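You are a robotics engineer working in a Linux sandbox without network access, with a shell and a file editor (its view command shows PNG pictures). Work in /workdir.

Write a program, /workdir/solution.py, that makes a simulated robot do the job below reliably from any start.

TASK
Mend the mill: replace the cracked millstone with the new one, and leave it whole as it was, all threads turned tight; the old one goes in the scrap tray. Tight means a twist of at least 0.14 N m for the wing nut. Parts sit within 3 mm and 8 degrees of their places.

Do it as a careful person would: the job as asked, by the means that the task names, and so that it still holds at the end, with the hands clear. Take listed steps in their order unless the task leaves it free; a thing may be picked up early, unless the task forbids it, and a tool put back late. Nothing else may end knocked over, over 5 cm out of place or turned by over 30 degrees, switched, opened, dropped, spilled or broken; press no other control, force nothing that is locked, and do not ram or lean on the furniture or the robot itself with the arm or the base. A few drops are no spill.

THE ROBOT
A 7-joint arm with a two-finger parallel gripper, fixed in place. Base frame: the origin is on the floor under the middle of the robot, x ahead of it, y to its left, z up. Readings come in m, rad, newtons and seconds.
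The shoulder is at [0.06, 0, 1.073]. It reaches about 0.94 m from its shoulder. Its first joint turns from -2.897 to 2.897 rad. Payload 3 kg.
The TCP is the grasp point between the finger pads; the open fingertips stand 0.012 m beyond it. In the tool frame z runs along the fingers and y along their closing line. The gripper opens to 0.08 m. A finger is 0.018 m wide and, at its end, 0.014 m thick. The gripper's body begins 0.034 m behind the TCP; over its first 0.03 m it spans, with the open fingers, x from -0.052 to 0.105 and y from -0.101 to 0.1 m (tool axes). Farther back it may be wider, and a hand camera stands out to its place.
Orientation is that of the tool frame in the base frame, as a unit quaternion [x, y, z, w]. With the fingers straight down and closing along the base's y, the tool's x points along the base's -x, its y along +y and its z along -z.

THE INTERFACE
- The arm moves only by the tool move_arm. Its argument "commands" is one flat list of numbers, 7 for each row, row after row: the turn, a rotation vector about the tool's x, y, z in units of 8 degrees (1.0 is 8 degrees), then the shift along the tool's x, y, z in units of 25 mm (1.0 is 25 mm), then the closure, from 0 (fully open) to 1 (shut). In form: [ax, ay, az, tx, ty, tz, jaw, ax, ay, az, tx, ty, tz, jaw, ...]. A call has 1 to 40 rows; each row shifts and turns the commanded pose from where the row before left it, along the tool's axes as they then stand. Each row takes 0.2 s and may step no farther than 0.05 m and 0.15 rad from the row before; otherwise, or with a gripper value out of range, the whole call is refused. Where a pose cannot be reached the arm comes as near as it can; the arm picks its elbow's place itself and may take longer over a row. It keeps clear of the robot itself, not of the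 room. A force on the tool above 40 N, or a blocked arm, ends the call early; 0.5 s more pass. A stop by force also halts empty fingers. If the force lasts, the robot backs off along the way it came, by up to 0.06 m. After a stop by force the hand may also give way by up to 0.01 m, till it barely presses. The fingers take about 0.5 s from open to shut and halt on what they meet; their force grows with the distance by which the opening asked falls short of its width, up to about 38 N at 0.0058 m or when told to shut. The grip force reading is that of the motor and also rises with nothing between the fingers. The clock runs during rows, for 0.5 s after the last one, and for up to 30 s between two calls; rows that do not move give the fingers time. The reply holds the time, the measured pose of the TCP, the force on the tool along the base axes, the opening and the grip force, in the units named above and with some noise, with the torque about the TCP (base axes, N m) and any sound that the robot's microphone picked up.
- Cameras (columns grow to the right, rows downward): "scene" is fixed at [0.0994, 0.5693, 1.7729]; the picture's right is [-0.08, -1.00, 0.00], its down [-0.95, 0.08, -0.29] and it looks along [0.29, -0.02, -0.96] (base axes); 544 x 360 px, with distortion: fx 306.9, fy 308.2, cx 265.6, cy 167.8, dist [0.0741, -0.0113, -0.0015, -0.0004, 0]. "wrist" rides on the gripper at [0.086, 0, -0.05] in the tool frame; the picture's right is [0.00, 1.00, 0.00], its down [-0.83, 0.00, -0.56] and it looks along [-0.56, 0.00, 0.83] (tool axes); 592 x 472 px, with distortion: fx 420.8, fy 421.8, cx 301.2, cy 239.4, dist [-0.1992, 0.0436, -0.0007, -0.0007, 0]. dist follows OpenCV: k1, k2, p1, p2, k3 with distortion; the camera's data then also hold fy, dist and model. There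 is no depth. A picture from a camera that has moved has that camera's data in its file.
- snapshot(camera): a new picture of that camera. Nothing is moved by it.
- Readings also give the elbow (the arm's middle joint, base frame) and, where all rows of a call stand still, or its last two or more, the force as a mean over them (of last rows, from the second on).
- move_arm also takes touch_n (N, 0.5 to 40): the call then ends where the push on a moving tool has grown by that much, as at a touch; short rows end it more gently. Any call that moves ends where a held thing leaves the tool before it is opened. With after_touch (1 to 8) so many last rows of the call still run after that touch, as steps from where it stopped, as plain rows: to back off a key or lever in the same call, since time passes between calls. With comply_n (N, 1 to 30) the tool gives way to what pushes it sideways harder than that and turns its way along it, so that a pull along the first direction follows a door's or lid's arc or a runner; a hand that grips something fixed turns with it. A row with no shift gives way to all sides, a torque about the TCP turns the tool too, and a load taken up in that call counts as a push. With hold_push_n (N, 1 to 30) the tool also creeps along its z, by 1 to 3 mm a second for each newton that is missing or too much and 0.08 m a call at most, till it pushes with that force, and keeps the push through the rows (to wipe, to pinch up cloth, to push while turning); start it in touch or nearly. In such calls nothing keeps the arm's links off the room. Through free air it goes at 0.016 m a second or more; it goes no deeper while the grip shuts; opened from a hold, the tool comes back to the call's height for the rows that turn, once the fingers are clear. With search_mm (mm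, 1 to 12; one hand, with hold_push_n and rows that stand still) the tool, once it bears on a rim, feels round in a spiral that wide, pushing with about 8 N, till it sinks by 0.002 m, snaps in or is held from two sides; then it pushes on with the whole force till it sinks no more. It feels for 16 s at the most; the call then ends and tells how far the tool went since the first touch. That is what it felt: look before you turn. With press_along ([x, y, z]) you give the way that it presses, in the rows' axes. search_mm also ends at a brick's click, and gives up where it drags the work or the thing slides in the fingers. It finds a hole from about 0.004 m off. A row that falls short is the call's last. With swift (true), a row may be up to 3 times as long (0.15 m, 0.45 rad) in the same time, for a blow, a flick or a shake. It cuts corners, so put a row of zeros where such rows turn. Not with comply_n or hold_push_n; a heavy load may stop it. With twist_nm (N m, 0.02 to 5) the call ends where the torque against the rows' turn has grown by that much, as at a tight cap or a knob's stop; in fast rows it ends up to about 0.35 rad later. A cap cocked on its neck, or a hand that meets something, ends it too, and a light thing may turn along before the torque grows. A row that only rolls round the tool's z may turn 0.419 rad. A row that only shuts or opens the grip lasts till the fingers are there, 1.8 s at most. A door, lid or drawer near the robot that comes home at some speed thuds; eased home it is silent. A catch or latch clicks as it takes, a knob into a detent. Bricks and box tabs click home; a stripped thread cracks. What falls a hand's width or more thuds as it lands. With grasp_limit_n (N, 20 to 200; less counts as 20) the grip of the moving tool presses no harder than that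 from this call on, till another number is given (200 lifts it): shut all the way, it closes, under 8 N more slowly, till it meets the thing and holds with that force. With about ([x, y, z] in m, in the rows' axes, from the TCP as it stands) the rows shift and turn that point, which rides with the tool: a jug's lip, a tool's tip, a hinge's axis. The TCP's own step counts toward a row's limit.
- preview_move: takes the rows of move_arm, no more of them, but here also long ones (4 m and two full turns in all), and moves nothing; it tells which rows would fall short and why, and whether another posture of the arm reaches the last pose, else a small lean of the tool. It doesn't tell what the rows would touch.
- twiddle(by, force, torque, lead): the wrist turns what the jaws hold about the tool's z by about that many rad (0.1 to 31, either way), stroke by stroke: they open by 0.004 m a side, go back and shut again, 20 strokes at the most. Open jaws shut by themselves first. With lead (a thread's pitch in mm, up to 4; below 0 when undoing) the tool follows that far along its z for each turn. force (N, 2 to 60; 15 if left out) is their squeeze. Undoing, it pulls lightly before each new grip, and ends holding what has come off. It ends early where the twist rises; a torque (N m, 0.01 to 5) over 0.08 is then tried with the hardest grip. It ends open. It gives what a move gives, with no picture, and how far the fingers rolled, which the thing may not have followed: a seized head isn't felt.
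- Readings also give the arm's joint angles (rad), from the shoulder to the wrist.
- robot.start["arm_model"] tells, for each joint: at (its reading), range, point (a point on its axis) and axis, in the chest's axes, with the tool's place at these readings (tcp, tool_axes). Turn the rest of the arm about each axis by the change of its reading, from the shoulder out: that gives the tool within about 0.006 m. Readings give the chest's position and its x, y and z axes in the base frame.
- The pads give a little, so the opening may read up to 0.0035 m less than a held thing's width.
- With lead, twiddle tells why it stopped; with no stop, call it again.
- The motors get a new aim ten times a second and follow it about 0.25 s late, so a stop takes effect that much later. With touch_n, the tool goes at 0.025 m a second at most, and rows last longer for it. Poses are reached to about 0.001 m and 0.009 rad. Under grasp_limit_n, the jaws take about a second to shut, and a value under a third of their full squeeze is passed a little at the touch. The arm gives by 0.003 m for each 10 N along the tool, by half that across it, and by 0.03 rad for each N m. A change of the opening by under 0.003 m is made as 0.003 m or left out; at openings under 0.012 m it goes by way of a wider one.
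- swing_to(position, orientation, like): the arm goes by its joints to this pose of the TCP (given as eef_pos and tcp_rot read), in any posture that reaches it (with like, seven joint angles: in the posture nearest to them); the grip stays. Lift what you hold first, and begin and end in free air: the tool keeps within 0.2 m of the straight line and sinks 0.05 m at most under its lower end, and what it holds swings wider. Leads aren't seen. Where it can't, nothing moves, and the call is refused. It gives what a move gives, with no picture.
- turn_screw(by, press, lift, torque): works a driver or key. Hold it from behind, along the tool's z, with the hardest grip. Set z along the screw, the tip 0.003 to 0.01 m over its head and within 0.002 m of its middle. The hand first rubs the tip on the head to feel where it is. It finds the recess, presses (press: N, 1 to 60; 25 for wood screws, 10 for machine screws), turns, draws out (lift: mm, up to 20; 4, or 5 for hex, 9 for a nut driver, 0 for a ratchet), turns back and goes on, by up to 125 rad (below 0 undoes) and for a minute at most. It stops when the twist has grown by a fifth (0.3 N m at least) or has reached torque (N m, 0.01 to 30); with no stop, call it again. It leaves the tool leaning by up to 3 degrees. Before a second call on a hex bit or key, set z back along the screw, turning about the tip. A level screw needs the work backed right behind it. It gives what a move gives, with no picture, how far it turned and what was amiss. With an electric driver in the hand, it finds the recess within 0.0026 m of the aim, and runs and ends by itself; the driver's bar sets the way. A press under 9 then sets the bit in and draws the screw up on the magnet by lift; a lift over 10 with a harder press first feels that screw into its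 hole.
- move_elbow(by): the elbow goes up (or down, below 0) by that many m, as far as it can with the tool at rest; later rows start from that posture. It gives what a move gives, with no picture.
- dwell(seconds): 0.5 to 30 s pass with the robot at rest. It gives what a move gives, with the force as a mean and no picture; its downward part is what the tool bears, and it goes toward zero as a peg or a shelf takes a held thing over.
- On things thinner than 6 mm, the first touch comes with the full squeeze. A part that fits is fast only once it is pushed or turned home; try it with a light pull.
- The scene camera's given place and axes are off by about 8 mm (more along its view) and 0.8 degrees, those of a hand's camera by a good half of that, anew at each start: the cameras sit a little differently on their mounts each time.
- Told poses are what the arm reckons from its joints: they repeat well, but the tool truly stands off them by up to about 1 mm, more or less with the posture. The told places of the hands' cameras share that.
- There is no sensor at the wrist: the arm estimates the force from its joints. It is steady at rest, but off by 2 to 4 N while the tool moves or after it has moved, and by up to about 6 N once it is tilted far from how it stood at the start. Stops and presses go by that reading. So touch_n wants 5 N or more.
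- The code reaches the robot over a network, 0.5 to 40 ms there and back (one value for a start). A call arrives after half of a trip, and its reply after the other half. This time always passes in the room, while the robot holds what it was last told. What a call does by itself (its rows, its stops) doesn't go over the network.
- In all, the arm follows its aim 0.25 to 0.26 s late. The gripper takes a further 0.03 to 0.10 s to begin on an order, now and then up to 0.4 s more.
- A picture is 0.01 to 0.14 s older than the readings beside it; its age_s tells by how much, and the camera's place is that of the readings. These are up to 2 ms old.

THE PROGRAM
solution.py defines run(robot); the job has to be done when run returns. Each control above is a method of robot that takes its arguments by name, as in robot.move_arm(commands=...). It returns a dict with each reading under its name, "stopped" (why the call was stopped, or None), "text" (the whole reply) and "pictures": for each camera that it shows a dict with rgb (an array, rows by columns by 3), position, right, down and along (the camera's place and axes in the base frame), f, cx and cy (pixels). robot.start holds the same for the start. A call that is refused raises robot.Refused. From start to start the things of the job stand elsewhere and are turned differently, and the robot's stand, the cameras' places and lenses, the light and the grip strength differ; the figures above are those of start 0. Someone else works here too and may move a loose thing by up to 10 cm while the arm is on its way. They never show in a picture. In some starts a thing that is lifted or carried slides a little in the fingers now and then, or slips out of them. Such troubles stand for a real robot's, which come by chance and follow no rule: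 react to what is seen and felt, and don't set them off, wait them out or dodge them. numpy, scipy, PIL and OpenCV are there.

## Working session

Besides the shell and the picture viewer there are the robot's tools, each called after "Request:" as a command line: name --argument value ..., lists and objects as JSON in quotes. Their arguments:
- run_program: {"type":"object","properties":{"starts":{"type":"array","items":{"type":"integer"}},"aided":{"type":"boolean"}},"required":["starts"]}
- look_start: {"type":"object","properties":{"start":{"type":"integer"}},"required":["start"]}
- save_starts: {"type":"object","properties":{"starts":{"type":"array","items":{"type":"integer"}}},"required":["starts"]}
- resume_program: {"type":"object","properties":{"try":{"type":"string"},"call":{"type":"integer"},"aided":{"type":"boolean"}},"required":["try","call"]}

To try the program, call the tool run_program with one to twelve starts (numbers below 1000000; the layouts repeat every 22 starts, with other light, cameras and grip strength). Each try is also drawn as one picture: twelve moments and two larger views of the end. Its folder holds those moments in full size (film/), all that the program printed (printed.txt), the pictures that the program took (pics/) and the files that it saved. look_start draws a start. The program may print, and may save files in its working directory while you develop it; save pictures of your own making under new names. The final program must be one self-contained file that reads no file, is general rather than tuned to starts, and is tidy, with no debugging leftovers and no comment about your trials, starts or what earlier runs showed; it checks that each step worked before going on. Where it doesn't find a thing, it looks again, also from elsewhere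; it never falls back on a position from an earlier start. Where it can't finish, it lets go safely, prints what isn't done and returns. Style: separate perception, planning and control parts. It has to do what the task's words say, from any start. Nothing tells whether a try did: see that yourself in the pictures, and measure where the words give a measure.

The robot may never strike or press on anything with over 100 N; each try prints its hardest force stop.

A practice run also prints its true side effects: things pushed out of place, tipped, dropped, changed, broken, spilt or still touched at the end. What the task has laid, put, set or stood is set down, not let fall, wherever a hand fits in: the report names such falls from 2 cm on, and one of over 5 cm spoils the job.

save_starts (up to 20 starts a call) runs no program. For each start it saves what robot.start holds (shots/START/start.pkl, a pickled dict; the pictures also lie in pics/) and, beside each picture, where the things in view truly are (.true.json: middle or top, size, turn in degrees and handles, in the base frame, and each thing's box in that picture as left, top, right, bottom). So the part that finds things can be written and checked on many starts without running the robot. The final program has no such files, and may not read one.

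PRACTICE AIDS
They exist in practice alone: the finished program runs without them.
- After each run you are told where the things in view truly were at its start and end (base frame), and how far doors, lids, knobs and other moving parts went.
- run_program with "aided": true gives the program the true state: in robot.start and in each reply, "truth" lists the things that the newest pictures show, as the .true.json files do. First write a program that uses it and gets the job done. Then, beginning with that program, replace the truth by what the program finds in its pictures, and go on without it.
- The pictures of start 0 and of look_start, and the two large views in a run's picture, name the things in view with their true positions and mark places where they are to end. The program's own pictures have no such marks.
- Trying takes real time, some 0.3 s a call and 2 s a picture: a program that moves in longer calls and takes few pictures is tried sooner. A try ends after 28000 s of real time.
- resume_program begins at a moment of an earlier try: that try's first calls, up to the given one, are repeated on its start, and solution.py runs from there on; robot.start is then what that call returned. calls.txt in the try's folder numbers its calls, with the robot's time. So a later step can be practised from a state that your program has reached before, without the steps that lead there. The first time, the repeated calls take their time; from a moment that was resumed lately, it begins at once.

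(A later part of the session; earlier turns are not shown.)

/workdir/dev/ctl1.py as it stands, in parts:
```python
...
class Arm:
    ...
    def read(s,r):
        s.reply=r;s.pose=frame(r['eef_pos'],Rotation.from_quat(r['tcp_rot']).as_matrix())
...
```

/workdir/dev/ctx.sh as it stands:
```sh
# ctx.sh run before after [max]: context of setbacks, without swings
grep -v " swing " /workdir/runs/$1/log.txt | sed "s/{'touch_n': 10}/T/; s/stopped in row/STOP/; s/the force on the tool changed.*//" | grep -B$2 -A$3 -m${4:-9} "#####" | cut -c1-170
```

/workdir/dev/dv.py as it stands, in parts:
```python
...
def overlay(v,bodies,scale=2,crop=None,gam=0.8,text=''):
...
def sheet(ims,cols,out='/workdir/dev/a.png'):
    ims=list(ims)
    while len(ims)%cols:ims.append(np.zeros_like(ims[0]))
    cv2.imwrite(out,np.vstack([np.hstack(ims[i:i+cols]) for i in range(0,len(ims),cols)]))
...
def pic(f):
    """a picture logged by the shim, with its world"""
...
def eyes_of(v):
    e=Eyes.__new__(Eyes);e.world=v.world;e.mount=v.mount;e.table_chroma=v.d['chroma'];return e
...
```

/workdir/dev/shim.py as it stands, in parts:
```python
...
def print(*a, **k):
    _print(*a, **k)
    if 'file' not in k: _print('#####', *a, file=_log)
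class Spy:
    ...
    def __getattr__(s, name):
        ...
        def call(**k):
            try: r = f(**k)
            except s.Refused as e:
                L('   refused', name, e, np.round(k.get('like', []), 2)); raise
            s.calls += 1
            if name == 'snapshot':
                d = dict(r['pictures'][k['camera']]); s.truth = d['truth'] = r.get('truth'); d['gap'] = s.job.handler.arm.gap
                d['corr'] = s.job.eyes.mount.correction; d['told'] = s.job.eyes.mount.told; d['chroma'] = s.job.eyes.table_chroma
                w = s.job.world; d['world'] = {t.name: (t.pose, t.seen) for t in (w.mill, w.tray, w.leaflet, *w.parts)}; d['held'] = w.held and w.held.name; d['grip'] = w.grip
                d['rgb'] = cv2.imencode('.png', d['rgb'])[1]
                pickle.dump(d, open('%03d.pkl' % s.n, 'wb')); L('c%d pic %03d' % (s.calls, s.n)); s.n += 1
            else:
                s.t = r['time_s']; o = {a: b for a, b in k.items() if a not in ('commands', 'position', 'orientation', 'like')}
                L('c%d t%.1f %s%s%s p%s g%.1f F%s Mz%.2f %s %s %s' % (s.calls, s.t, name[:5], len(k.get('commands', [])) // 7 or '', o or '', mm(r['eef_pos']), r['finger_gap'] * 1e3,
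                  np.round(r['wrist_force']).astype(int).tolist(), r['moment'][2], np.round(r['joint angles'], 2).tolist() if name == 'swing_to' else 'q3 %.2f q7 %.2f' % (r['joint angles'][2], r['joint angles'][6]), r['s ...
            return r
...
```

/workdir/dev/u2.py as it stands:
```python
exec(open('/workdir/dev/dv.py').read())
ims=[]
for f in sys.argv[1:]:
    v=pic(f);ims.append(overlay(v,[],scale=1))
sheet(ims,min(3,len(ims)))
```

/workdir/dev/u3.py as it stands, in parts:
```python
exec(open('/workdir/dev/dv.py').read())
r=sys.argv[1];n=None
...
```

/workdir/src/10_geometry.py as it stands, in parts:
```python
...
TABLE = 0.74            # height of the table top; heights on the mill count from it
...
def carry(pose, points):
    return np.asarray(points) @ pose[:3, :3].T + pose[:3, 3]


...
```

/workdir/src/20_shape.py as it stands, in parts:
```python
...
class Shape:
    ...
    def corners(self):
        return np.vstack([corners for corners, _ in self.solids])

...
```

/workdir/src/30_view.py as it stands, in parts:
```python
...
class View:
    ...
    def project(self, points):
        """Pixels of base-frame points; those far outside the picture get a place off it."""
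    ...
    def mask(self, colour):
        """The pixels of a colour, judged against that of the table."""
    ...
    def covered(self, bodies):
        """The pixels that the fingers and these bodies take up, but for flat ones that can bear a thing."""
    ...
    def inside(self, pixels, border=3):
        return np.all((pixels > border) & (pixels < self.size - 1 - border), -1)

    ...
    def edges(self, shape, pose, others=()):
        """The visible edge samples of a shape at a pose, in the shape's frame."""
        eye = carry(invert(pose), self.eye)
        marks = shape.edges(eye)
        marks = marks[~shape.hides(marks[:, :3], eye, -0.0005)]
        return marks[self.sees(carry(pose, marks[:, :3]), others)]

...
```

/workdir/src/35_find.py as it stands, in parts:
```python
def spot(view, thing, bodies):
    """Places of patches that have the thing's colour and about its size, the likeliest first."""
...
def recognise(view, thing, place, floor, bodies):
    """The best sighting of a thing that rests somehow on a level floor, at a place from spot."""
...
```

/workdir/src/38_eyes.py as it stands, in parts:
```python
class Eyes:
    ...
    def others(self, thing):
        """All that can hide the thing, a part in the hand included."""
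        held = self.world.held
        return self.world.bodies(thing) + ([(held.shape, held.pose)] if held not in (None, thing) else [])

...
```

```bash
cd /workdir; grep -n "=====\|#####" runs/027_start2/log.txt; awk '/===== fit the runner/,0' runs/027_start2/log.txt | cut -c1-210 | head -150
```

```text
1:===== find the mill, the new stone and the tray
27:===== take off the wing nut
173:===== take off the crank
200:===== take off the runner
227:===== put the cracked stone in the scrap tray
253:===== fit the new stone
262:##### fit the new stone: the new stone is not where it was
305:===== fit the runner
334:===== fit the crank
359:##### fit the crank: the crank did not go down the spindle
392:##### fit the crank: the crank slipped out of the fingers
402:##### fit the crank: the crank is not where it was
417:##### fit the crank: the crank is not where it was
429:##### fit the crank: the crank is not where it was
445:##### fit the crank: the crank is not where it was
446:===== draw the hand back
450:##### Not done: fit the crank; screw the wing nut tight; draw the hand back
===== fit the runner
c268 t408.8 move_4 p[690.3 -42.7 990.1] g79.5 F[0, -1, 0] Mz-0.06 q3 0.01 q7 -0.95  
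c269 t410.8 swing p[560.3 -99.8 990.2] g79.5 F[1, -2, 1] Mz0.05 [-0.22, 0.18, -0.01, 2.01, 0.09, 1.31, -0.03]  
c270 t412.7 swing p[497.2 -150.5 990.3] g79.5 F[2, 0, -1] Mz0.10 [-0.39, -0.05, -0.19, 2.42, 0.89, 1.1, 0.89]  
c271 t414.6 move_7 p[498.6 -150.4 835.8] g79.5 F[2, 0, 0] Mz0.13 q3 -0.16 q7 0.55  
c272 t415.4 move_1 p[498.4 -150.3 835.8] g79.5 F[2, 0, 1] Mz0.08 q3 -0.16 q7 0.55  
c273 pic 033
      SEE runner q0.97 [497.7 -150.7 739.9] yaw[-6.1] tilt[0.0] ERR [-0.3 0.3 -0.1] yaw [-0.1] truetilt 0  
c274 t416.4 move_1 p[497.5 -151.7 835.6] g79.5 F[1, 0, 0] Mz0.00 q3 -0.16 q7 0.54  
c275 t420.9 move_20{'touch_n': 10} p[498.3 -150.8 755.3] g79.5 F[2, 0, 1] Mz0.11 q3 -0.12 q7 0.38  
c276 pic 034
      SEE runner q0.64 [497.8 -150.8 740.0] yaw[-6.4] tilt[0.0] ERR [-0.2 0.2 -0.0] yaw [-0.4] truetilt 0  
c277 t421.9 move_1{'touch_n': 10} p[497.9 -150.5 756.4] g79.5 F[2, 0, 1] Mz0.11 q3 -0.12 q7 0.39  
c278 t423.3 move_1 p[497.8 -150.5 756.3] g57.1 F[3, 0, 1] Mz0.11 q3 -0.12 q7 0.39  
c279 t426.2 move_11 p[498.1 -150.7 990.2] g57.1 F[1, 0, -1] Mz0.06 q3 -0.20 q7 0.90  
c280 t427.4 swing p[689.8 -44.4 990.3] g57.1 F[2, -2, -2] Mz0.14 [-0.16, 0.24, -0.01, 2.09, 1.16, 0.71, 1.25]  
c281 t428.6 move_3 p[690.1 -45.4 930.3] g57.1 F[1, -1, -1] Mz-0.05 q3 0.01 q7 1.09  
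c282 pic 035
      SEE runner q0.68 [690.1 -44.4 913.8] yaw[-22.5] tilt[2.0] ERR [-0.2 1.2 -0.3] yaw [-0.5] truetilt 0 slip [0.1 -0.7 0.9] [-0.0 2.1 0.6] 
      SEE mill q0.93 [689.7 -44.1 739.7] yaw[-22.5] tilt[0.0] ERR [-0.3 0.9 -0.3] yaw [-0.5] truetilt 0  
c283 t430.5 move_5{'touch_n': 10} p[688.7 -43.4 909.7] g57.1 F[1, 0, 0] Mz0.08 q3 0.01 q7 1.08  
c284 t431.2 move_1{'touch_n': 10} p[688.5 -45.0 911.9] g57.1 F[2, 0, -1] Mz0.13 q3 0.01 q7 1.10  
c285 t434.6 move_14{'touch_n': 10} p[689.5 -44.9 858.3] g57.1 F[4, -2, 2] Mz0.18 q3 0.03 q7 0.97  
c286 pic 036
      SEE runner q0.75 [689.9 -43.8 841.9] yaw[-22.6] tilt[2.8] ERR [0.5 0.6 -0.1] yaw [0.4] truetilt 0 slip [1.0 -0.5 1.4] [-0.1 5.0 0.9] 
c287 t436.6 move_1 p[689.4 -44.9 858.1] g80.1 F[2, -1, -1] Mz0.15 q3 0.03 q7 0.97  
c288 t437.8 move_3 p[688.8 -44.0 928.7] g80.1 F[0, -1, 0] Mz0.03 q3 0.00 q7 1.14  
c289 pic 037
      SEE runner q0.98 [689.2 -44.3 841.8] yaw[-22.3] tilt[0.0] ERR [0.3 0.7 -0.2] yaw [0.7] truetilt 0  
===== fit the crank
c290 t439.4 move_4 p[688.9 -44.4 990.7] g80.1 F[2, -1, -1] Mz-0.02 q3 -0.02 q7 1.29  
c291 t441.2 swing p[714.1 54.2 990.1] g80.1 F[1, 1, 0] Mz-0.01 [-0.04, 0.35, 0.04, 1.85, 0.53, 0.87, 0.53]  
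c292 t442.9 swing p[729.2 110.7 989.6] g80.1 F[-1, -2, 0] Mz-0.04 [0.15, 0.47, 0.02, 1.62, -0.0, 1.05, -0.25]  
c293 t444.9 move_7 p[729.7 110.2 834.7] g80.1 F[1, -1, 1] Mz0.10 q3 0.02 q7 -0.24  
c294 t446.0 move_1 p[729.7 110.1 834.7] g35.8 F[1, -1, 1] Mz0.01 q3 0.02 q7 -0.24  
c295 pic 038
      SEE crank q0.80 [686.1 91.8 739.4] yaw[23.5] tilt[0.3] ERR [-0.8 1.3 -0.6] yaw [0.5] truetilt 0  
c296 t447.0 move_1 p[729.0 110.6 833.7] g35.8 F[0, -2, 1] Mz-0.04 q3 0.02 q7 -0.24  
c297 t451.6 move_20{'touch_n': 10} p[729.1 110.4 754.3] g35.8 F[1, -2, 2] Mz0.09 q3 0.02 q7 -0.24  
c298 pic 039
      SEE crank q0.86 [686.2 91.9 739.3] yaw[23.4] tilt[0.3] ERR [-0.6 1.3 -0.8] yaw [0.4] truetilt 0  
c299 t452.5 move_1{'touch_n': 10} p[729.1 110.7 753.3] g35.8 F[0, -2, 0] Mz-0.08 q3 0.01 q7 -0.23  
c300 t453.5 move_1 p[729.1 110.7 753.4] g13.2 F[0, -2, 0] Mz-0.09 q3 0.01 q7 -0.23  
c301 t456.4 move_11 p[728.9 110.7 990.1] g13.2 F[0, 0, 0] Mz-0.06 q3 0.02 q7 -0.24  
c302 t457.8 swing p[733.1 -61.1 990.0] g13.2 F[0, 0, -1] Mz0.15 [-0.09, 0.46, -0.0, 1.63, -0.01, 1.05, 0.3]  
c303 t458.9 move_3 p[733.6 -62.5 929.9] g13.2 F[0, -1, 0] Mz0.02 q3 -0.01 q7 0.30  
c304 pic 040
      SEE crank q0.87 [690.3 -44.4 915.5] yaw[-22.5] tilt[0.4] ERR [0.4 0.7 -1.3] yaw [0.5] truetilt 1 slip [0.1 0.3 -0.4] [-0.6 0.1 -0.0] 
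      SEE mill q0.98 [690.0 -44.5 739.7] yaw[-22.4] tilt[0.0] ERR [-0.0 0.5 -0.3] yaw [-0.4] truetilt 0  
c305 t461.1 move_6{'touch_n': 10} p[733.0 -63.0 909.3] g13.2 F[0, -1, 0] Mz-0.02 q3 -0.01 q7 0.31  
c306 t461.8 move_1{'touch_n': 10} p[733.9 -62.3 909.0] g13.2 F[0, 0, -2] Mz-0.02 q3 -0.01 q7 0.30  
c307 t463.9 move_8{'touch_n': 10} p[734.4 -62.4 879.9] g13.2 F[0, -1, 6] Mz-0.03 q3 -0.01 q7 0.30  
c308 pic 041
      SEE crank q0.62 [689.7 -45.7 848.2] yaw[-22.0] tilt[0.7] ERR [-2.1 -0.3 -18.3] yaw [1.0] truetilt 4 slip [0.7 -1.3 17.2] [-0.7 -0.6 -0.3] 
##### fit the crank: the crank did not go down the spindle
c309 t467.5 move_14{'touch_n': 10} p[735.1 -61.3 925.8] g13.2 F[0, 0, 0] Mz0.08 q3 -0.01 q7 0.30  
c310 t468.5 move_2{'touch_n': 10} p[733.9 -62.2 928.3] g13.2 F[1, 0, -1] Mz0.03 q3 -0.01 q7 0.30  
c311 t470.2 move_4 p[733.8 -61.8 990.8] g13.2 F[1, -2, 0] Mz0.12 q3 -0.01 q7 0.30  
c312 t471.4 swing p[731.9 175.2 989.3] g13.2 F[0, -1, 1] Mz0.08 [0.25, 0.53, 0.01, 1.52, 0.0, 1.1, 0.3]  
c313 t473.2 move_6 p[732.4 173.5 852.4] g13.2 F[1, -2, -1] Mz0.18 q3 0.01 q7 0.29  
c314 pic 042
      SEE crank q0.21 [687.4 177.2 824.2] yaw[-1.2] tilt[2.1] ERR [1.1 2.5 -16.3] yaw [0.8] truetilt 4 slip [-2.2 1.8 14.3] [-1.9 -0.1 -1.2] REJECTED
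c315 t474.3 move_1 p[731.9 173.5 850.8] g13.2 F[-1, -2, -2] Mz0.09 q3 0.01 q7 0.29  
c316 t479.0 move_21{'touch_n': 10} p[733.7 173.5 768.6] g13.2 F[0, -2, 1] Mz0.02 q3 0.01 q7 0.29  
c317 t479.9 move_1 p[733.7 173.4 768.6] g36.1 F[0, -2, 2] Mz0.03 q3 0.01 q7 0.29  
c318 t481.3 move_4 p[732.7 173.4 849.0] g36.1 F[0, -1, 1] Mz-0.03 q3 0.01 q7 0.29  
c319 pic 043
      SEE crank q0.50 [684.7 173.6 739.7] yaw[-22.4] tilt[0.0] ERR [-3.0 -10.2 -0.3] yaw [-15.4] truetilt 0  REJECTED
c320 t483.5 move_7 p[732.4 173.2 990.2] g36.1 F[1, -2, -1] Mz-0.04 q3 0.01 q7 0.29  
c321 t485.5 swing p[709.8 172.6 1015.1] g36.1 F[2, 0, 2] Mz-0.06 [0.28, 0.41, 0.02, 1.67, -0.21, 1.04, -0.67]  
c322 t487.5 swing p[685.9 173.7 1040.0] g36.1 F[1, -3, 0] Mz0.12 [0.3, 0.29, 0.04, 1.81, -0.42, 0.99, -1.62]  
c323 pic 044
      SEE crank q0.89 [684.3 173.5 739.4] yaw[-6.4] tilt[0.4] ERR [-0.6 0.9 -0.4] yaw [0.6] truetilt 0  
c324 t490.4 swing p[708.6 170.2 1014.1] g36.1 F[0, -2, 0] Mz-0.05 [0.29, 0.4, 0.01, 1.68, -0.21, 1.03, -0.63]  
c325 t492.4 swing p[730.6 168.0 989.5] g36.1 F[0, -2, 0] Mz0.05 [0.27, 0.51, -0.02, 1.56, 0.0, 1.07, 0.36]  
c326 t494.4 move_7 p[731.3 169.6 835.3] g36.1 F[-1, -1, 2] Mz0.05 q3 -0.02 q7 0.35  
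c327 t495.1 move_1 p[731.0 169.3 834.9] g36.1 F[-1, -2, 1] Mz-0.05 q3 -0.02 q7 0.35  
c328 pic 045
      SEE crank q0.84 [684.8 173.8 739.2] yaw[-6.5] tilt[0.3] ERR [-0.1 1.2 -0.7] yaw [0.5] truetilt 0  
c329 t496.1 move_1 p[731.7 168.5 834.1] g36.1 F[-1, -2, 0] Mz-0.05 q3 -0.02 q7 0.35  
c330 t500.8 move_21{'touch_n': 10} p[731.5 168.2 753.7] g36.1 F[1, 0, 1] Mz0.01 q3 -0.02 q7 0.36  
c331 pic 046
      SEE crank q0.84 [684.9 173.7 739.4] yaw[-6.6] tilt[0.1] ERR [0.2 1.0 -0.7] yaw [0.4] truetilt 0  
c332 t501.8 move_1{'touch_n': 10} p[731.5 168.3 753.6] g36.1 F[-1, -2, 0] Mz-0.04 q3 -0.01 q7 0.36  
c333 t502.8 move_1 p[731.4 168.3 753.6] g13.2 F[0, -2, 1] Mz0.03 q3 -0.01 q7 0.35  
c334 t505.8 move_11 p[731.8 167.1 989.9] g0.0 F[0, -1, 1] Mz0.00 q3 -0.01 q7 0.35 stopped in row 11: the held thing left the tool; the commanded pose is now the measured one thud
c335 t506.7 move_1 p[731.9 167.1 990.0] g36.1 F[0, -1, 1] Mz0.02 q3 -0.01 q7 0.35  
##### fit the crank: the crank slipped out of the fingers
c336 t508.8 swing p[709.2 168.3 1014.5] g36.1 F[1, -2, 2] Mz-0.04 [0.28, 0.4, 0.01, 1.68, -0.21, 1.03, -0.63]  
c337 t510.8 swing p[685.2 172.4 1039.9] g36.1 F[0, -2, 0] Mz-0.11 [0.29, 0.29, 0.06, 1.81, -0.42, 1.0, -1.62]  
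c338 pic 047
      SEE crank q0.74 [304.1 279.7 753.7] yaw[-9.8] tilt[97.5] ERR [-465.0 -2.8 -1.8] yaw [140.2] truetilt 91  
c339 t516.6 swing p[515.3 242.0 1011.6] g36.1 F[0, -2, 0] Mz0.02 [0.41, 0.07, 0.12, 2.12, -0.14, 1.14, -0.66]  
c340 t518.6 swing p[331.5 265.0 990.3] g36.1 F[1, -2, 1] Mz-0.04 [0.67, -0.15, 0.04, 2.42, 0.16, 1.29, 0.28]  
c341 t520.3 move_6 p[332.9 265.2 862.3] g36.1 F[-1, -2, 2] Mz-0.09 q3 0.05 q7 0.23  
c342 pic 048
      SEE crank q0.00 [304.1 279.7 753.7] yaw[-9.8] tilt[97.5] ERR [-465.0 -2.8 -1.8] yaw [140.2] truetilt 91  REJECTED
##### fit the crank: the crank is not where it was
c343 t522.2 move_6 p[332.2 265.0 990.7] g36.1 F[0, -2, 1] Mz-0.08 q3 0.06 q7 0.27  
c344 t524.1 swing p[323.8 263.5 1012.2] g36.1 F[0, -1, 0] Mz-0.01 [0.82, -0.35, 0.03, 2.57, -0.14, 1.11, -0.64]  
c345 t526.1 swing p[303.9 279.7 1040.4] g36.1 F[2, -2, 0] Mz-0.03 [0.99, -0.56, -0.0, 2.73, -0.43, 0.93, -1.54]  
c346 pic 049
      SEE crank q0.00 [304.1 279.7 753.7] yaw[-9.8] tilt[97.5] ERR [-465.0 -2.8 -1.8] yaw [140.2] truetilt 91  REJECTED
c347 t528.3 swing p[300.7 272.1 1033.3] g36.1 F[0, -2, 0] Mz-0.04 [0.88, -0.55, 0.02, 2.72, -0.13, 0.94, -0.56]  
c348 t530.4 swing p[298.2 273.3 1032.5] g36.1 F[0, -3, 0] Mz-0.06 [0.78, -0.54, 0.03, 2.71, 0.15, 0.96, 0.45]  
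c349 t532.4 swing p[303.6 279.7 1040.4] g36.1 F[0, -1, 0] Mz0.04 [0.7, -0.54, 0.01, 2.71, 0.44, 0.97, 1.45]  
c350 pic 050
      SEE crank q0.79 [673.4 165.2 753.7] yaw[169.2] tilt[98.9] ERR [-168.9 -55.7 -3.1] yaw [-40.8] truetilt 91  
c351 t535.6 swing p[645.8 180.0 990.3] g36.1 F[1, -3, 2] Mz-0.06 [0.21, 0.28, -0.01, 1.93, 0.53, 0.99, 1.28]  
c352 t537.3 move_6 p[645.8 181.2 862.0] g36.1 F[2, -2, 2] Mz0.24 q3 0.03 q7 1.12  
c353 pic 051
      SEE crank q0.00 [673.4 165.2 753.7] yaw[169.2] tilt[98.9] ERR [-168.9 -55.7 -3.1] yaw [-40.8] truetilt 91  REJECTED
##### fit the crank: the crank is not where it was
c354 t539.2 move_6 p[645.4 182.4 990.1] g36.1 F[0, -2, 0] Mz0.02 q3 -0.00 q7 1.27  
c355 t541.2 swing p[646.4 174.2 996.4] g36.1 F[2, 0, 0] Mz-0.08 [0.18, 0.27, 0.07, 1.91, 0.2, 0.98, 0.32]  
c356 t543.3 swing p[656.5 166.9 1013.0] g36.1 F[0, -2, 0] Mz-0.11 [0.28, 0.26, 0.02, 1.89, -0.1, 0.97, -0.65]  
c357 t545.3 swing p[673.3 165.3 1040.6] g36.1 F[0, -2, -1] Mz-0.03 [0.31, 0.24, 0.03, 1.86, -0.42, 0.98, -1.62]  
c358 pic 052
      SEE crank q0.79 [294.2 270.8 753.8] yaw[-9.4] tilt[98.5] ERR [-474.7 -11.4 -2.5] yaw [140.6] truetilt 91  
c359 t549.9 swing p[504.3 238.7 1013.3] g36.1 F[0, -2, -1] Mz0.00 [0.44, 0.04, 0.11, 2.15, -0.2, 1.14, -0.78]  
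c360 t551.7 swing p[321.9 256.7 990.2] g36.1 F[1, -2, 0] Mz-0.09 [0.73, -0.18, 0.03, 2.44, 0.04, 1.3, 0.04]  
c361 t553.5 move_6 p[322.2 255.2 862.3] g36.1 F[-1, -3, 1] Mz-0.07 q3 0.04 q7 0.04  
c362 pic 053
      SEE crank q0.00 [294.2 270.8 753.8] yaw[-9.4] tilt[98.5] ERR [-474.7 -11.4 -2.5] yaw [140.6] truetilt 91  REJECTED
##### fit the crank: the crank is not where it was
c363 t555.3 move_6 p[322.1 255.6 991.0] g36.1 F[-1, -2, 0] Mz-0.14 q3 0.05 q7 0.04  
c364 t557.1 swing p[313.5 257.4 1014.4] g36.1 F[1, -2, 0] Mz0.06 [0.82, -0.39, 0.06, 2.6, -0.18, 1.13, -0.76]  
c365 t558.9 swing p[294.2 271.1 1040.5] g36.1 F[2, -1, -2] Mz-0.08 [0.98, -0.6, 0.01, 2.76, -0.42, 0.95, -1.55]  
c366 pic 054
      SEE crank q0.00 [294.2 270.8 753.8] yaw[-9.4] tilt[98.5] ERR [-474.7 -11.4 -2.5] yaw [140.6] truetilt 91  REJECTED
c367 t560.7 swing p[291.2 264.9 1034.0] g36.1 F[1, 0, -1] Mz-0.04 [0.91, -0.6, 0.02, 2.76, -0.2, 0.95, -0.8]  
c368 t562.5 swing p[289.0 263.3 1031.7] g36.1 F[0, 0, 1] Mz-0.02 [0.83, -0.59, 0.02, 2.75, 0.02, 0.96, -0.05]  
c369 t564.2 swing p[289.8 266.2 1033.5] g36.1 F[1, -1, 0] Mz-0.09 [0.76, -0.58, 0.03, 2.74, 0.23, 0.98, 0.69]  
c370 t566.0 swing p[294.3 271.1 1040.2] g36.1 F[0, -1, 0] Mz-0.11 [0.69, -0.58, 0.03, 2.74, 0.44, 0.99, 1.44]  
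c371 pic 055
      SEE crank q0.78 [669.0 156.5 753.7] yaw[168.9] tilt[97.2] ERR [-173.2 -64.1 -1.2] yaw [-41.1] truetilt 91  
c372 t569.3 swing p[641.6 172.1 990.6] g36.1 F[0, -2, 0] Mz0.02 [0.18, 0.27, 0.0, 1.96, 0.53, 0.98, 1.27]  
c373 t571.1 move_6 p[641.3 171.7 862.8] g36.1 F[0, -2, 1] Mz0.08 q3 0.04 q7 1.12  
c374 pic 056
      SEE crank q0.00 [669.0 156.5 753.7] yaw[168.9] tilt[97.2] ERR [-173.2 -64.1 -1.2] yaw [-41.1] truetilt 91  REJECTED
##### fit the crank: the crank is not where it was
===== draw the hand back
c375 t572.9 move_6 p[641.4 172.5 990.1] g36.1 F[2, -1, 1] Mz0.03 q3 0.00 q7 1.27  
c376 t574.5 swing p[579.8 73.1 1108.6] g36.1 F[-1, -2, 2] Mz-0.01 [0.1, -0.07, -0.04, 2.05, 0.25, 1.22, 0.64]  
c377 t576.1 swing p[478.9 -29.6 1199.5] g36.1 F[2, -3, 0] Mz0.07 [-0.07, -0.4, -0.0, 2.14, 0.0, 1.46, -0.0]  
##### Not done: fit the crank; screw the wing nut tight; draw the hand back
```

```bash
cd /workdir; python dev/u2.py runs/027_start2/{041,042,043,047,050,052}.pkl
```

```text
(no output)
```

View /workdir/dev/a.png

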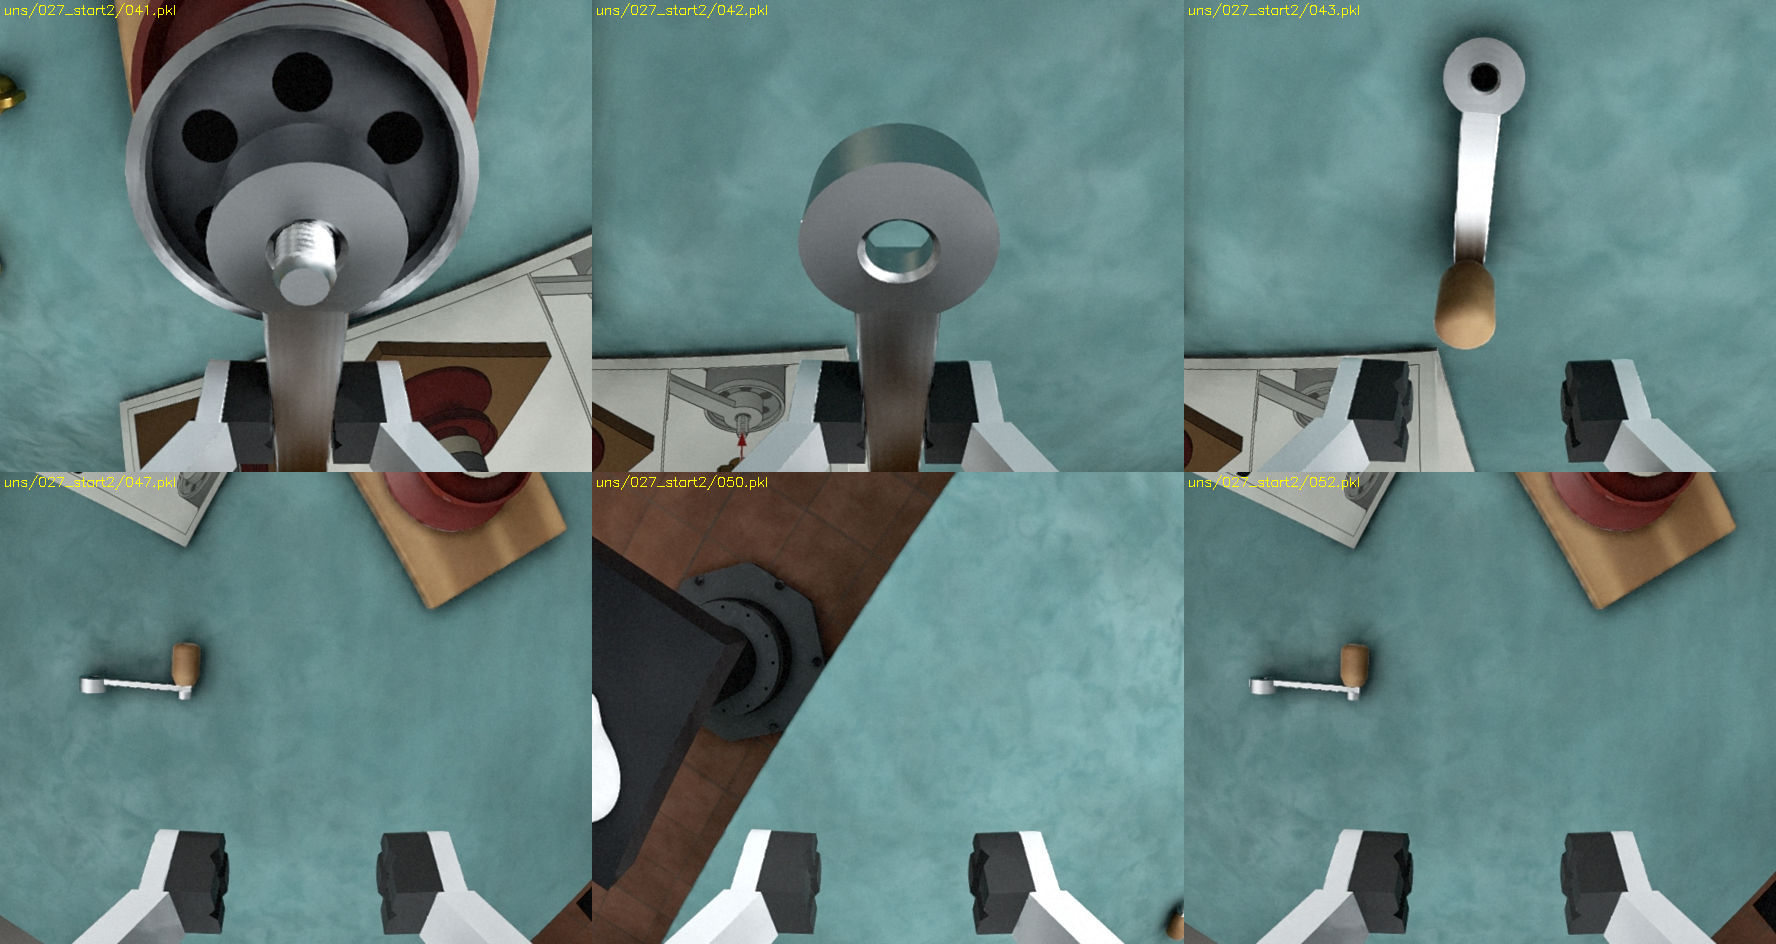

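```bash
cd /workdir; cat > dev/v1.py <<'E'
exec(open('/workdir/dev/dv.py').read())
r='/workdir/runs/027_start2/'
ims=[]
for n in (47,50):
    v=pic(r+'%03d.pkl'%n);w=v.world;e=eyes_of(v);th=w.crank
    oth=e.others(th)
    pl=spot(v,th,oth);print(n,pl)
    bodies=[]
    for p in pl[:3]:
        s=recognise(v,th,p,TABLE,oth);print(p,s.quality,s.pose[:3,3],len(v.edges(th.shape,s.pose,oth)),len(v.edges(th.shape,s.pose)),v.inside(v.project(carry(s.pose,th.shape.corners()))).mean())
        bodies.append((th.shape,s.pose))
    ims.append(overlay(v,bodies,scale=1.4))
    m=(v.mask('white')*255).astype(np.uint8);c=v.covered(oth)
    ims.append(cv2.resize(np.dstack([m,m,np.maximum(m,c*120).astype(np.uint8)]),ims[-1].shape[1::-1]))
sheet(ims,2)
E
OMP_NUM_THREADS=1 python dev/v1.py
```

```text
47 [array([0.799 , 0.2724, 0.75  ]), array([0.3177, 0.2713, 0.75  ]), array([0.7075, 0.5555, 0.75  ])]
[0.799  0.2724 0.75  ] 0.6334811915119679 [0.8229 0.2937 0.7544] 251 251 1.0
[0.3177 0.2713 0.75  ] 0.7366201717062407 [0.3041 0.2797 0.7537] 212 212 0.967741935483871
[0.7075 0.5555 0.75  ] 0.6638126108981239 [0.702  0.5684 0.7537] 207 207 0.9596774193548387
50 [array([0.6614, 0.1732, 0.75  ]), array([ 0.2672, -0.1005,  0.75  ])]
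[0.6614 0.1732 0.75  ] 0.7912217375991561 [0.6734 0.1652 0.7537] 219 219 0.9758064516129032
[ 0.2672 -0.1005  0.75  ] 0.7736195299135257 [ 0.2717 -0.1162  0.7538] 197 197 0.9354838709677419
```

View /workdir/dev/a.png

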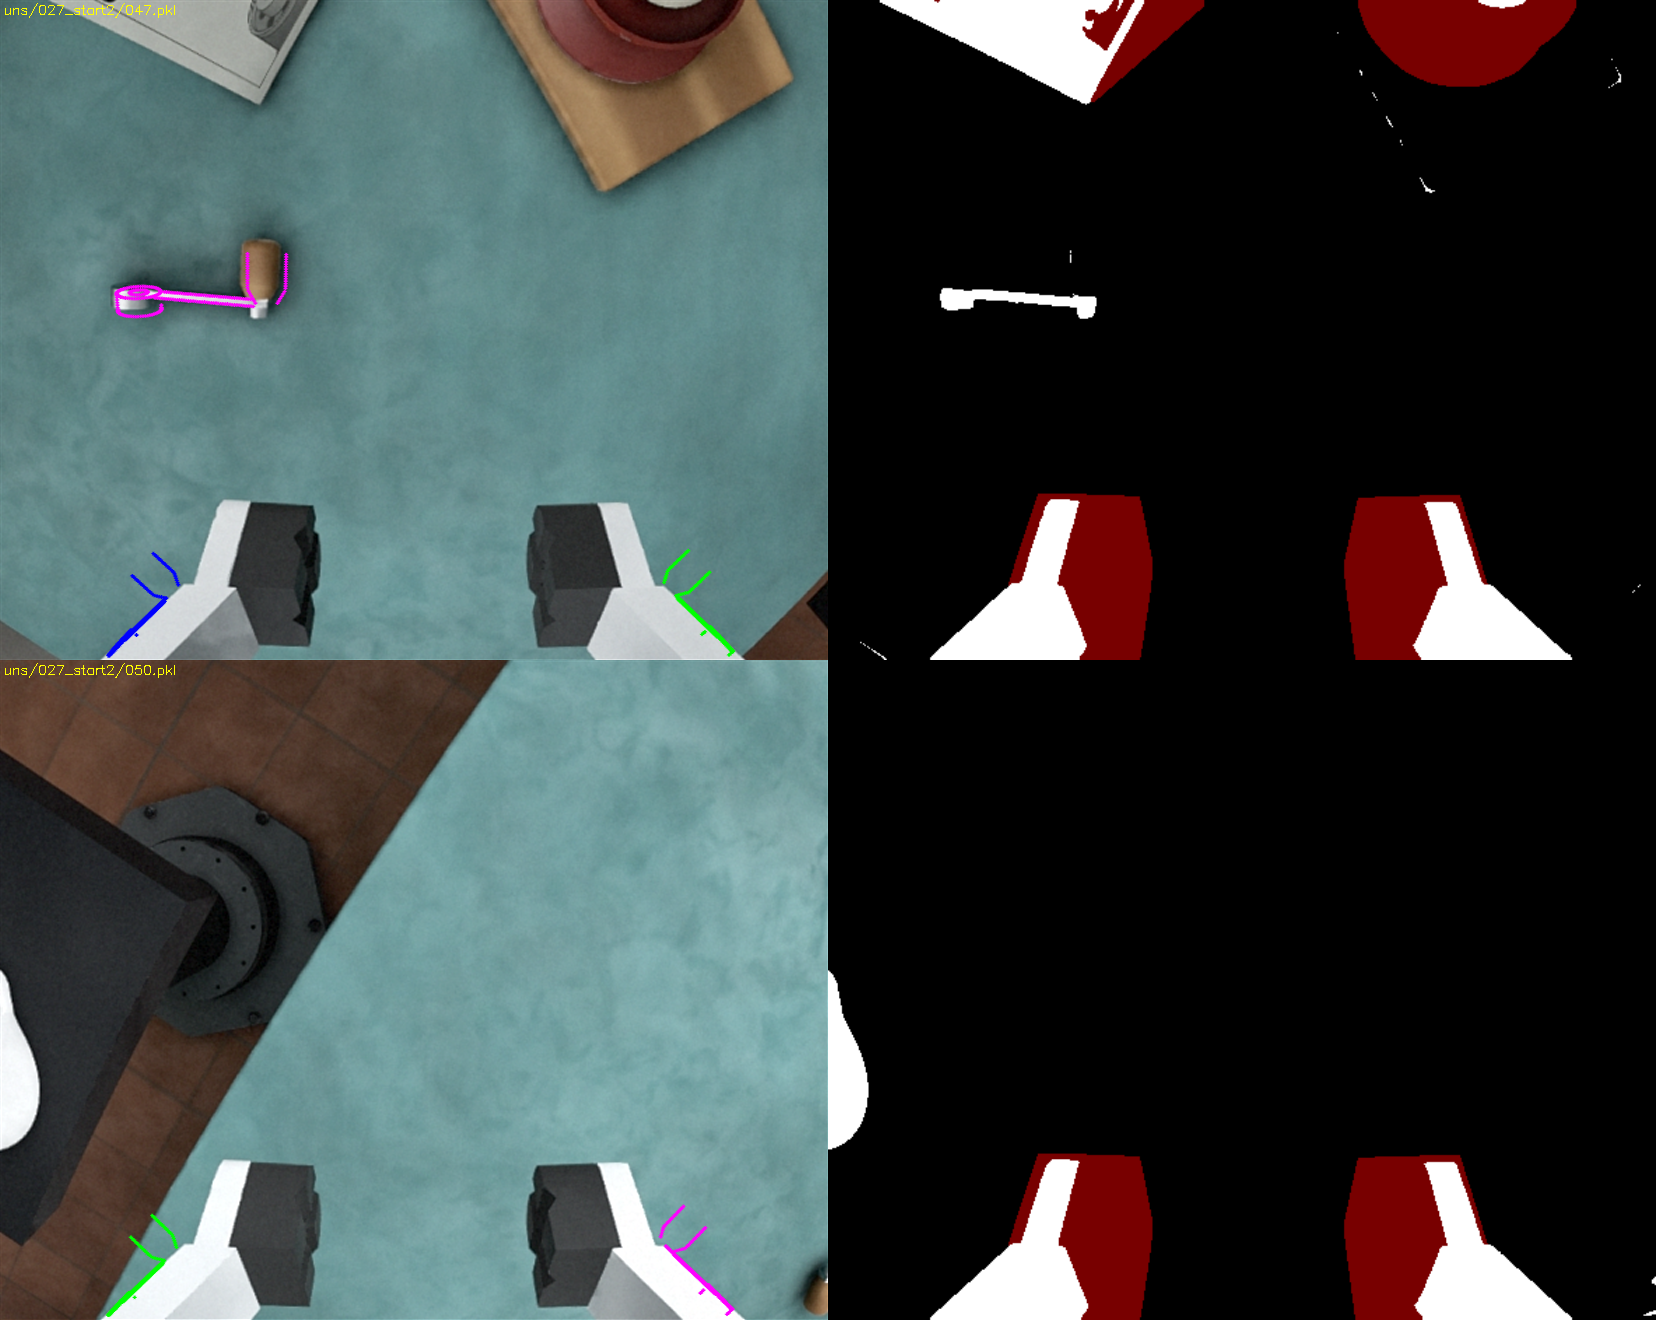

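```bash
cd /workdir; bash dev/ctx.sh 027_start4 12 3 2; echo; bash dev/ctx.sh 027_start2 6 4 1; echo; bash dev/ctx.sh 027_start3 6 5 1; echo; bash dev/ctx.sh 027_start5 5 5 1;  grep -n -B6 "##### take off the crank" runs/027_start1/log.txt | cut -c1-170
```

```text
      SEE wing nut q0.84 [355.0 534.2 739.5] yaw[-2.3] tilt[0.1] ERR [1.0 0.2 -0.3] yaw [0.7] truetilt 0  
===== take off the crank
c183 t281.7 move_8 p[354.1 531.8 989.8] g52.1 F[0, 0, 0] Mz-0.02 q3 0.01 q7 -2.41  
c188 t291.0 move_3 p[496.5 675.4 930.6] g52.1 F[1, 1, 0] Mz0.21 q3 -0.00 q7 1.46  
c189 t291.9 move_1 p[496.5 675.3 930.3] g35.7 F[1, 1, 1] Mz0.19 q3 -0.00 q7 1.46  
c190 pic 012
      SEE crank q0.72 [452.7 696.6 867.2] yaw[-26.3] tilt[13.4] ERR [-0.0 -0.4 -2.0] yaw [-0.3] truetilt 13  
c191 t293.0 move_2 p[495.5 675.0 930.6] g35.7 F[1, 0, 1] Mz0.26 q3 0.00 q7 1.44  
c192 t295.3 move_16T p[494.7 672.5 900.4] g35.7 F[2, 1, 1] Mz0.24 q3 0.09 q7 1.42  
c193 pic 013
      SEE crank q0.72 [452.9 696.6 867.2] yaw[-26.1] tilt[12.6] ERR [0.1 -0.3 -1.4] yaw [-0.1] truetilt 13  
c194 t297.3 move_8T p[495.1 672.3 889.0] g35.7 F[1, 2, 0] Mz0.01 q3 0.11 q7 1.40  
##### take off the crank: something keeps the fingers off the crank
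##### take off the crank: the hand cannot get at the crank
##### take off the crank: the hand cannot get at the crank
##### take off the crank: the hand cannot get at the crank
##### take off the crank: the hand cannot get at the crank

===== fit the new stone
c228 t351.7 move_7 p[672.2 -335.7 989.3] g67.5 F[1, 0, 0] Mz-0.04 q3 -0.03 q7 1.48  
c232 t360.1 move_7 p[598.6 109.1 836.5] g67.5 F[1, -1, 0] Mz-0.09 q3 0.14 q7 -0.70  
c233 t361.1 move_1 p[597.8 108.8 836.4] g79.5 F[-1, -2, -1] Mz0.10 q3 0.14 q7 -0.69  
c234 pic 024
      SEE new stone q0.02 [605.9 111.2 740.5] yaw[13.3] tilt[0.3] ERR [-29.2 -89.9 0.5] yaw [0.3] truetilt 0  REJECTED
##### fit the new stone: the new stone is not where it was
c235 t363.5 move_7 p[598.4 109.1 990.6] g79.5 F[-1, -3, -1] Mz0.02 q3 0.19 q7 -1.08  
c237 pic 025
      SEE new stone q0.99 [634.2 200.8 740.8] yaw[-6.1] tilt[0.6] ERR [-0.8 -0.3 0.8] yaw [0.9] truetilt 0  
c239 t369.6 move_7 p[634.6 200.4 837.4] g79.5 F[-1, -2, 0] Mz0.03 q3 0.01 q7 -0.57  

===== fit the runner
c332 t494.8 move_4 p[499.9 504.7 990.8] g79.9 F[-1, 0, -1] Mz-0.08 q3 0.03 q7 1.05  
c336 t501.6 move_7 p[352.6 354.2 836.4] g79.9 F[-1, 0, 1] Mz0.15 q3 0.06 q7 -0.56  
c337 t502.3 move_1 p[352.5 353.9 836.4] g79.9 F[-1, 0, 1] Mz0.19 q3 0.06 q7 -0.56  
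c338 pic 032
      SEE runner q0.03 [361.9 360.5 740.0] yaw[-77.3] tilt[0.0] ERR [-70.1 64.5 0.0] yaw [20.7] truetilt 0  REJECTED
##### fit the runner: the runner is not where it was
c339 t504.4 move_7 p[352.2 353.8 989.9] g79.9 F[0, -1, -1] Mz0.11 q3 0.10 q7 -1.00  
c341 pic 033
      SEE runner q1.00 [431.4 297.3 740.5] yaw[21.1] tilt[0.4] ERR [-0.6 1.4 0.5] yaw [-0.9] truetilt 0  
c343 t510.1 move_7 p[432.4 297.8 836.5] g79.9 F[0, -1, 0] Mz0.07 q3 -0.04 q7 -0.59  
c344 t510.8 move_1 p[432.2 297.7 836.2] g79.9 F[0, 0, 1] Mz0.06 q3 -0.04 q7 -0.59  

c160 t246.9 move_8 p[534.4 426.1 989.4] g52.0 F[0, -1, -1] Mz-0.01 q3 0.07 q7 -2.39  
c166 t257.0 move_3 p[752.1 322.6 931.3] g52.0 F[0, 0, 0] Mz0.02 q3 -0.37 q7 1.66  
c167 t257.7 move_1 p[751.7 323.7 930.2] g36.0 F[0, -1, 0] Mz0.09 q3 -0.37 q7 1.67  
c168 pic 012
      SEE crank q0.46 [743.4 370.6 865.3] yaw[-75.2] tilt[12.6] ERR [1.6 -0.7 -3.3] yaw [-0.2] truetilt 12  REJECTED
##### take off the crank: the crank is not where it was
c169 t259.4 move_4 p[748.0 321.2 989.9] g36.0 F[1, -1, 0] Mz-0.13 q3 -0.38 q7 1.68  
c174 pic 013
      SEE mill q0.75 [742.6 370.3 740.4] yaw[-77.9] tilt[0.0] ERR [0.6 0.3 0.4] yaw [0.1] truetilt 0  
      SEE crank q0.91 [742.2 370.5 867.3] yaw[-74.7] tilt[6.4] ERR [1.0 1.2 3.5] yaw [0.3] truetilt 12  
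c179 t277.4 move_3 p[755.9 324.2 930.9] g36.0 F[1, -1, 0] Mz-0.05 q3 -0.01 q7 1.66  
230-c210 t311.7 swing p[612.1 458.4 989.8] g52.1 F[0, 1, -1] Mz0.06 [0.92, 0.63, -0.31, 1.39, 0.22, 1.16, 0.88]  
231-c211 t313.7 swing p[602.0 504.2 989.6] g52.1 F[-2, 0, -1] Mz0.05 [1.04, 0.74, -0.43, 1.25, 0.3, 1.22, 1.82]  
232-c212 t314.8 move_3 p[602.9 504.7 930.4] g52.1 F[-1, 1, -1] Mz0.09 q3 -0.40 q7 1.81  
233-c213 t315.7 move_1 p[602.9 504.7 929.9] g36.0 F[-1, 0, -1] Mz-0.05 q3 -0.41 q7 1.81  
234-c214 pic 018
235-      SEE crank q0.46 [585.6 549.1 867.3] yaw[-50.0] tilt[10.6] ERR [8.2 7.1 0.3] yaw [16.0] truetilt 11  REJECTED
236:##### take off the crank: the crank is not where it was
```

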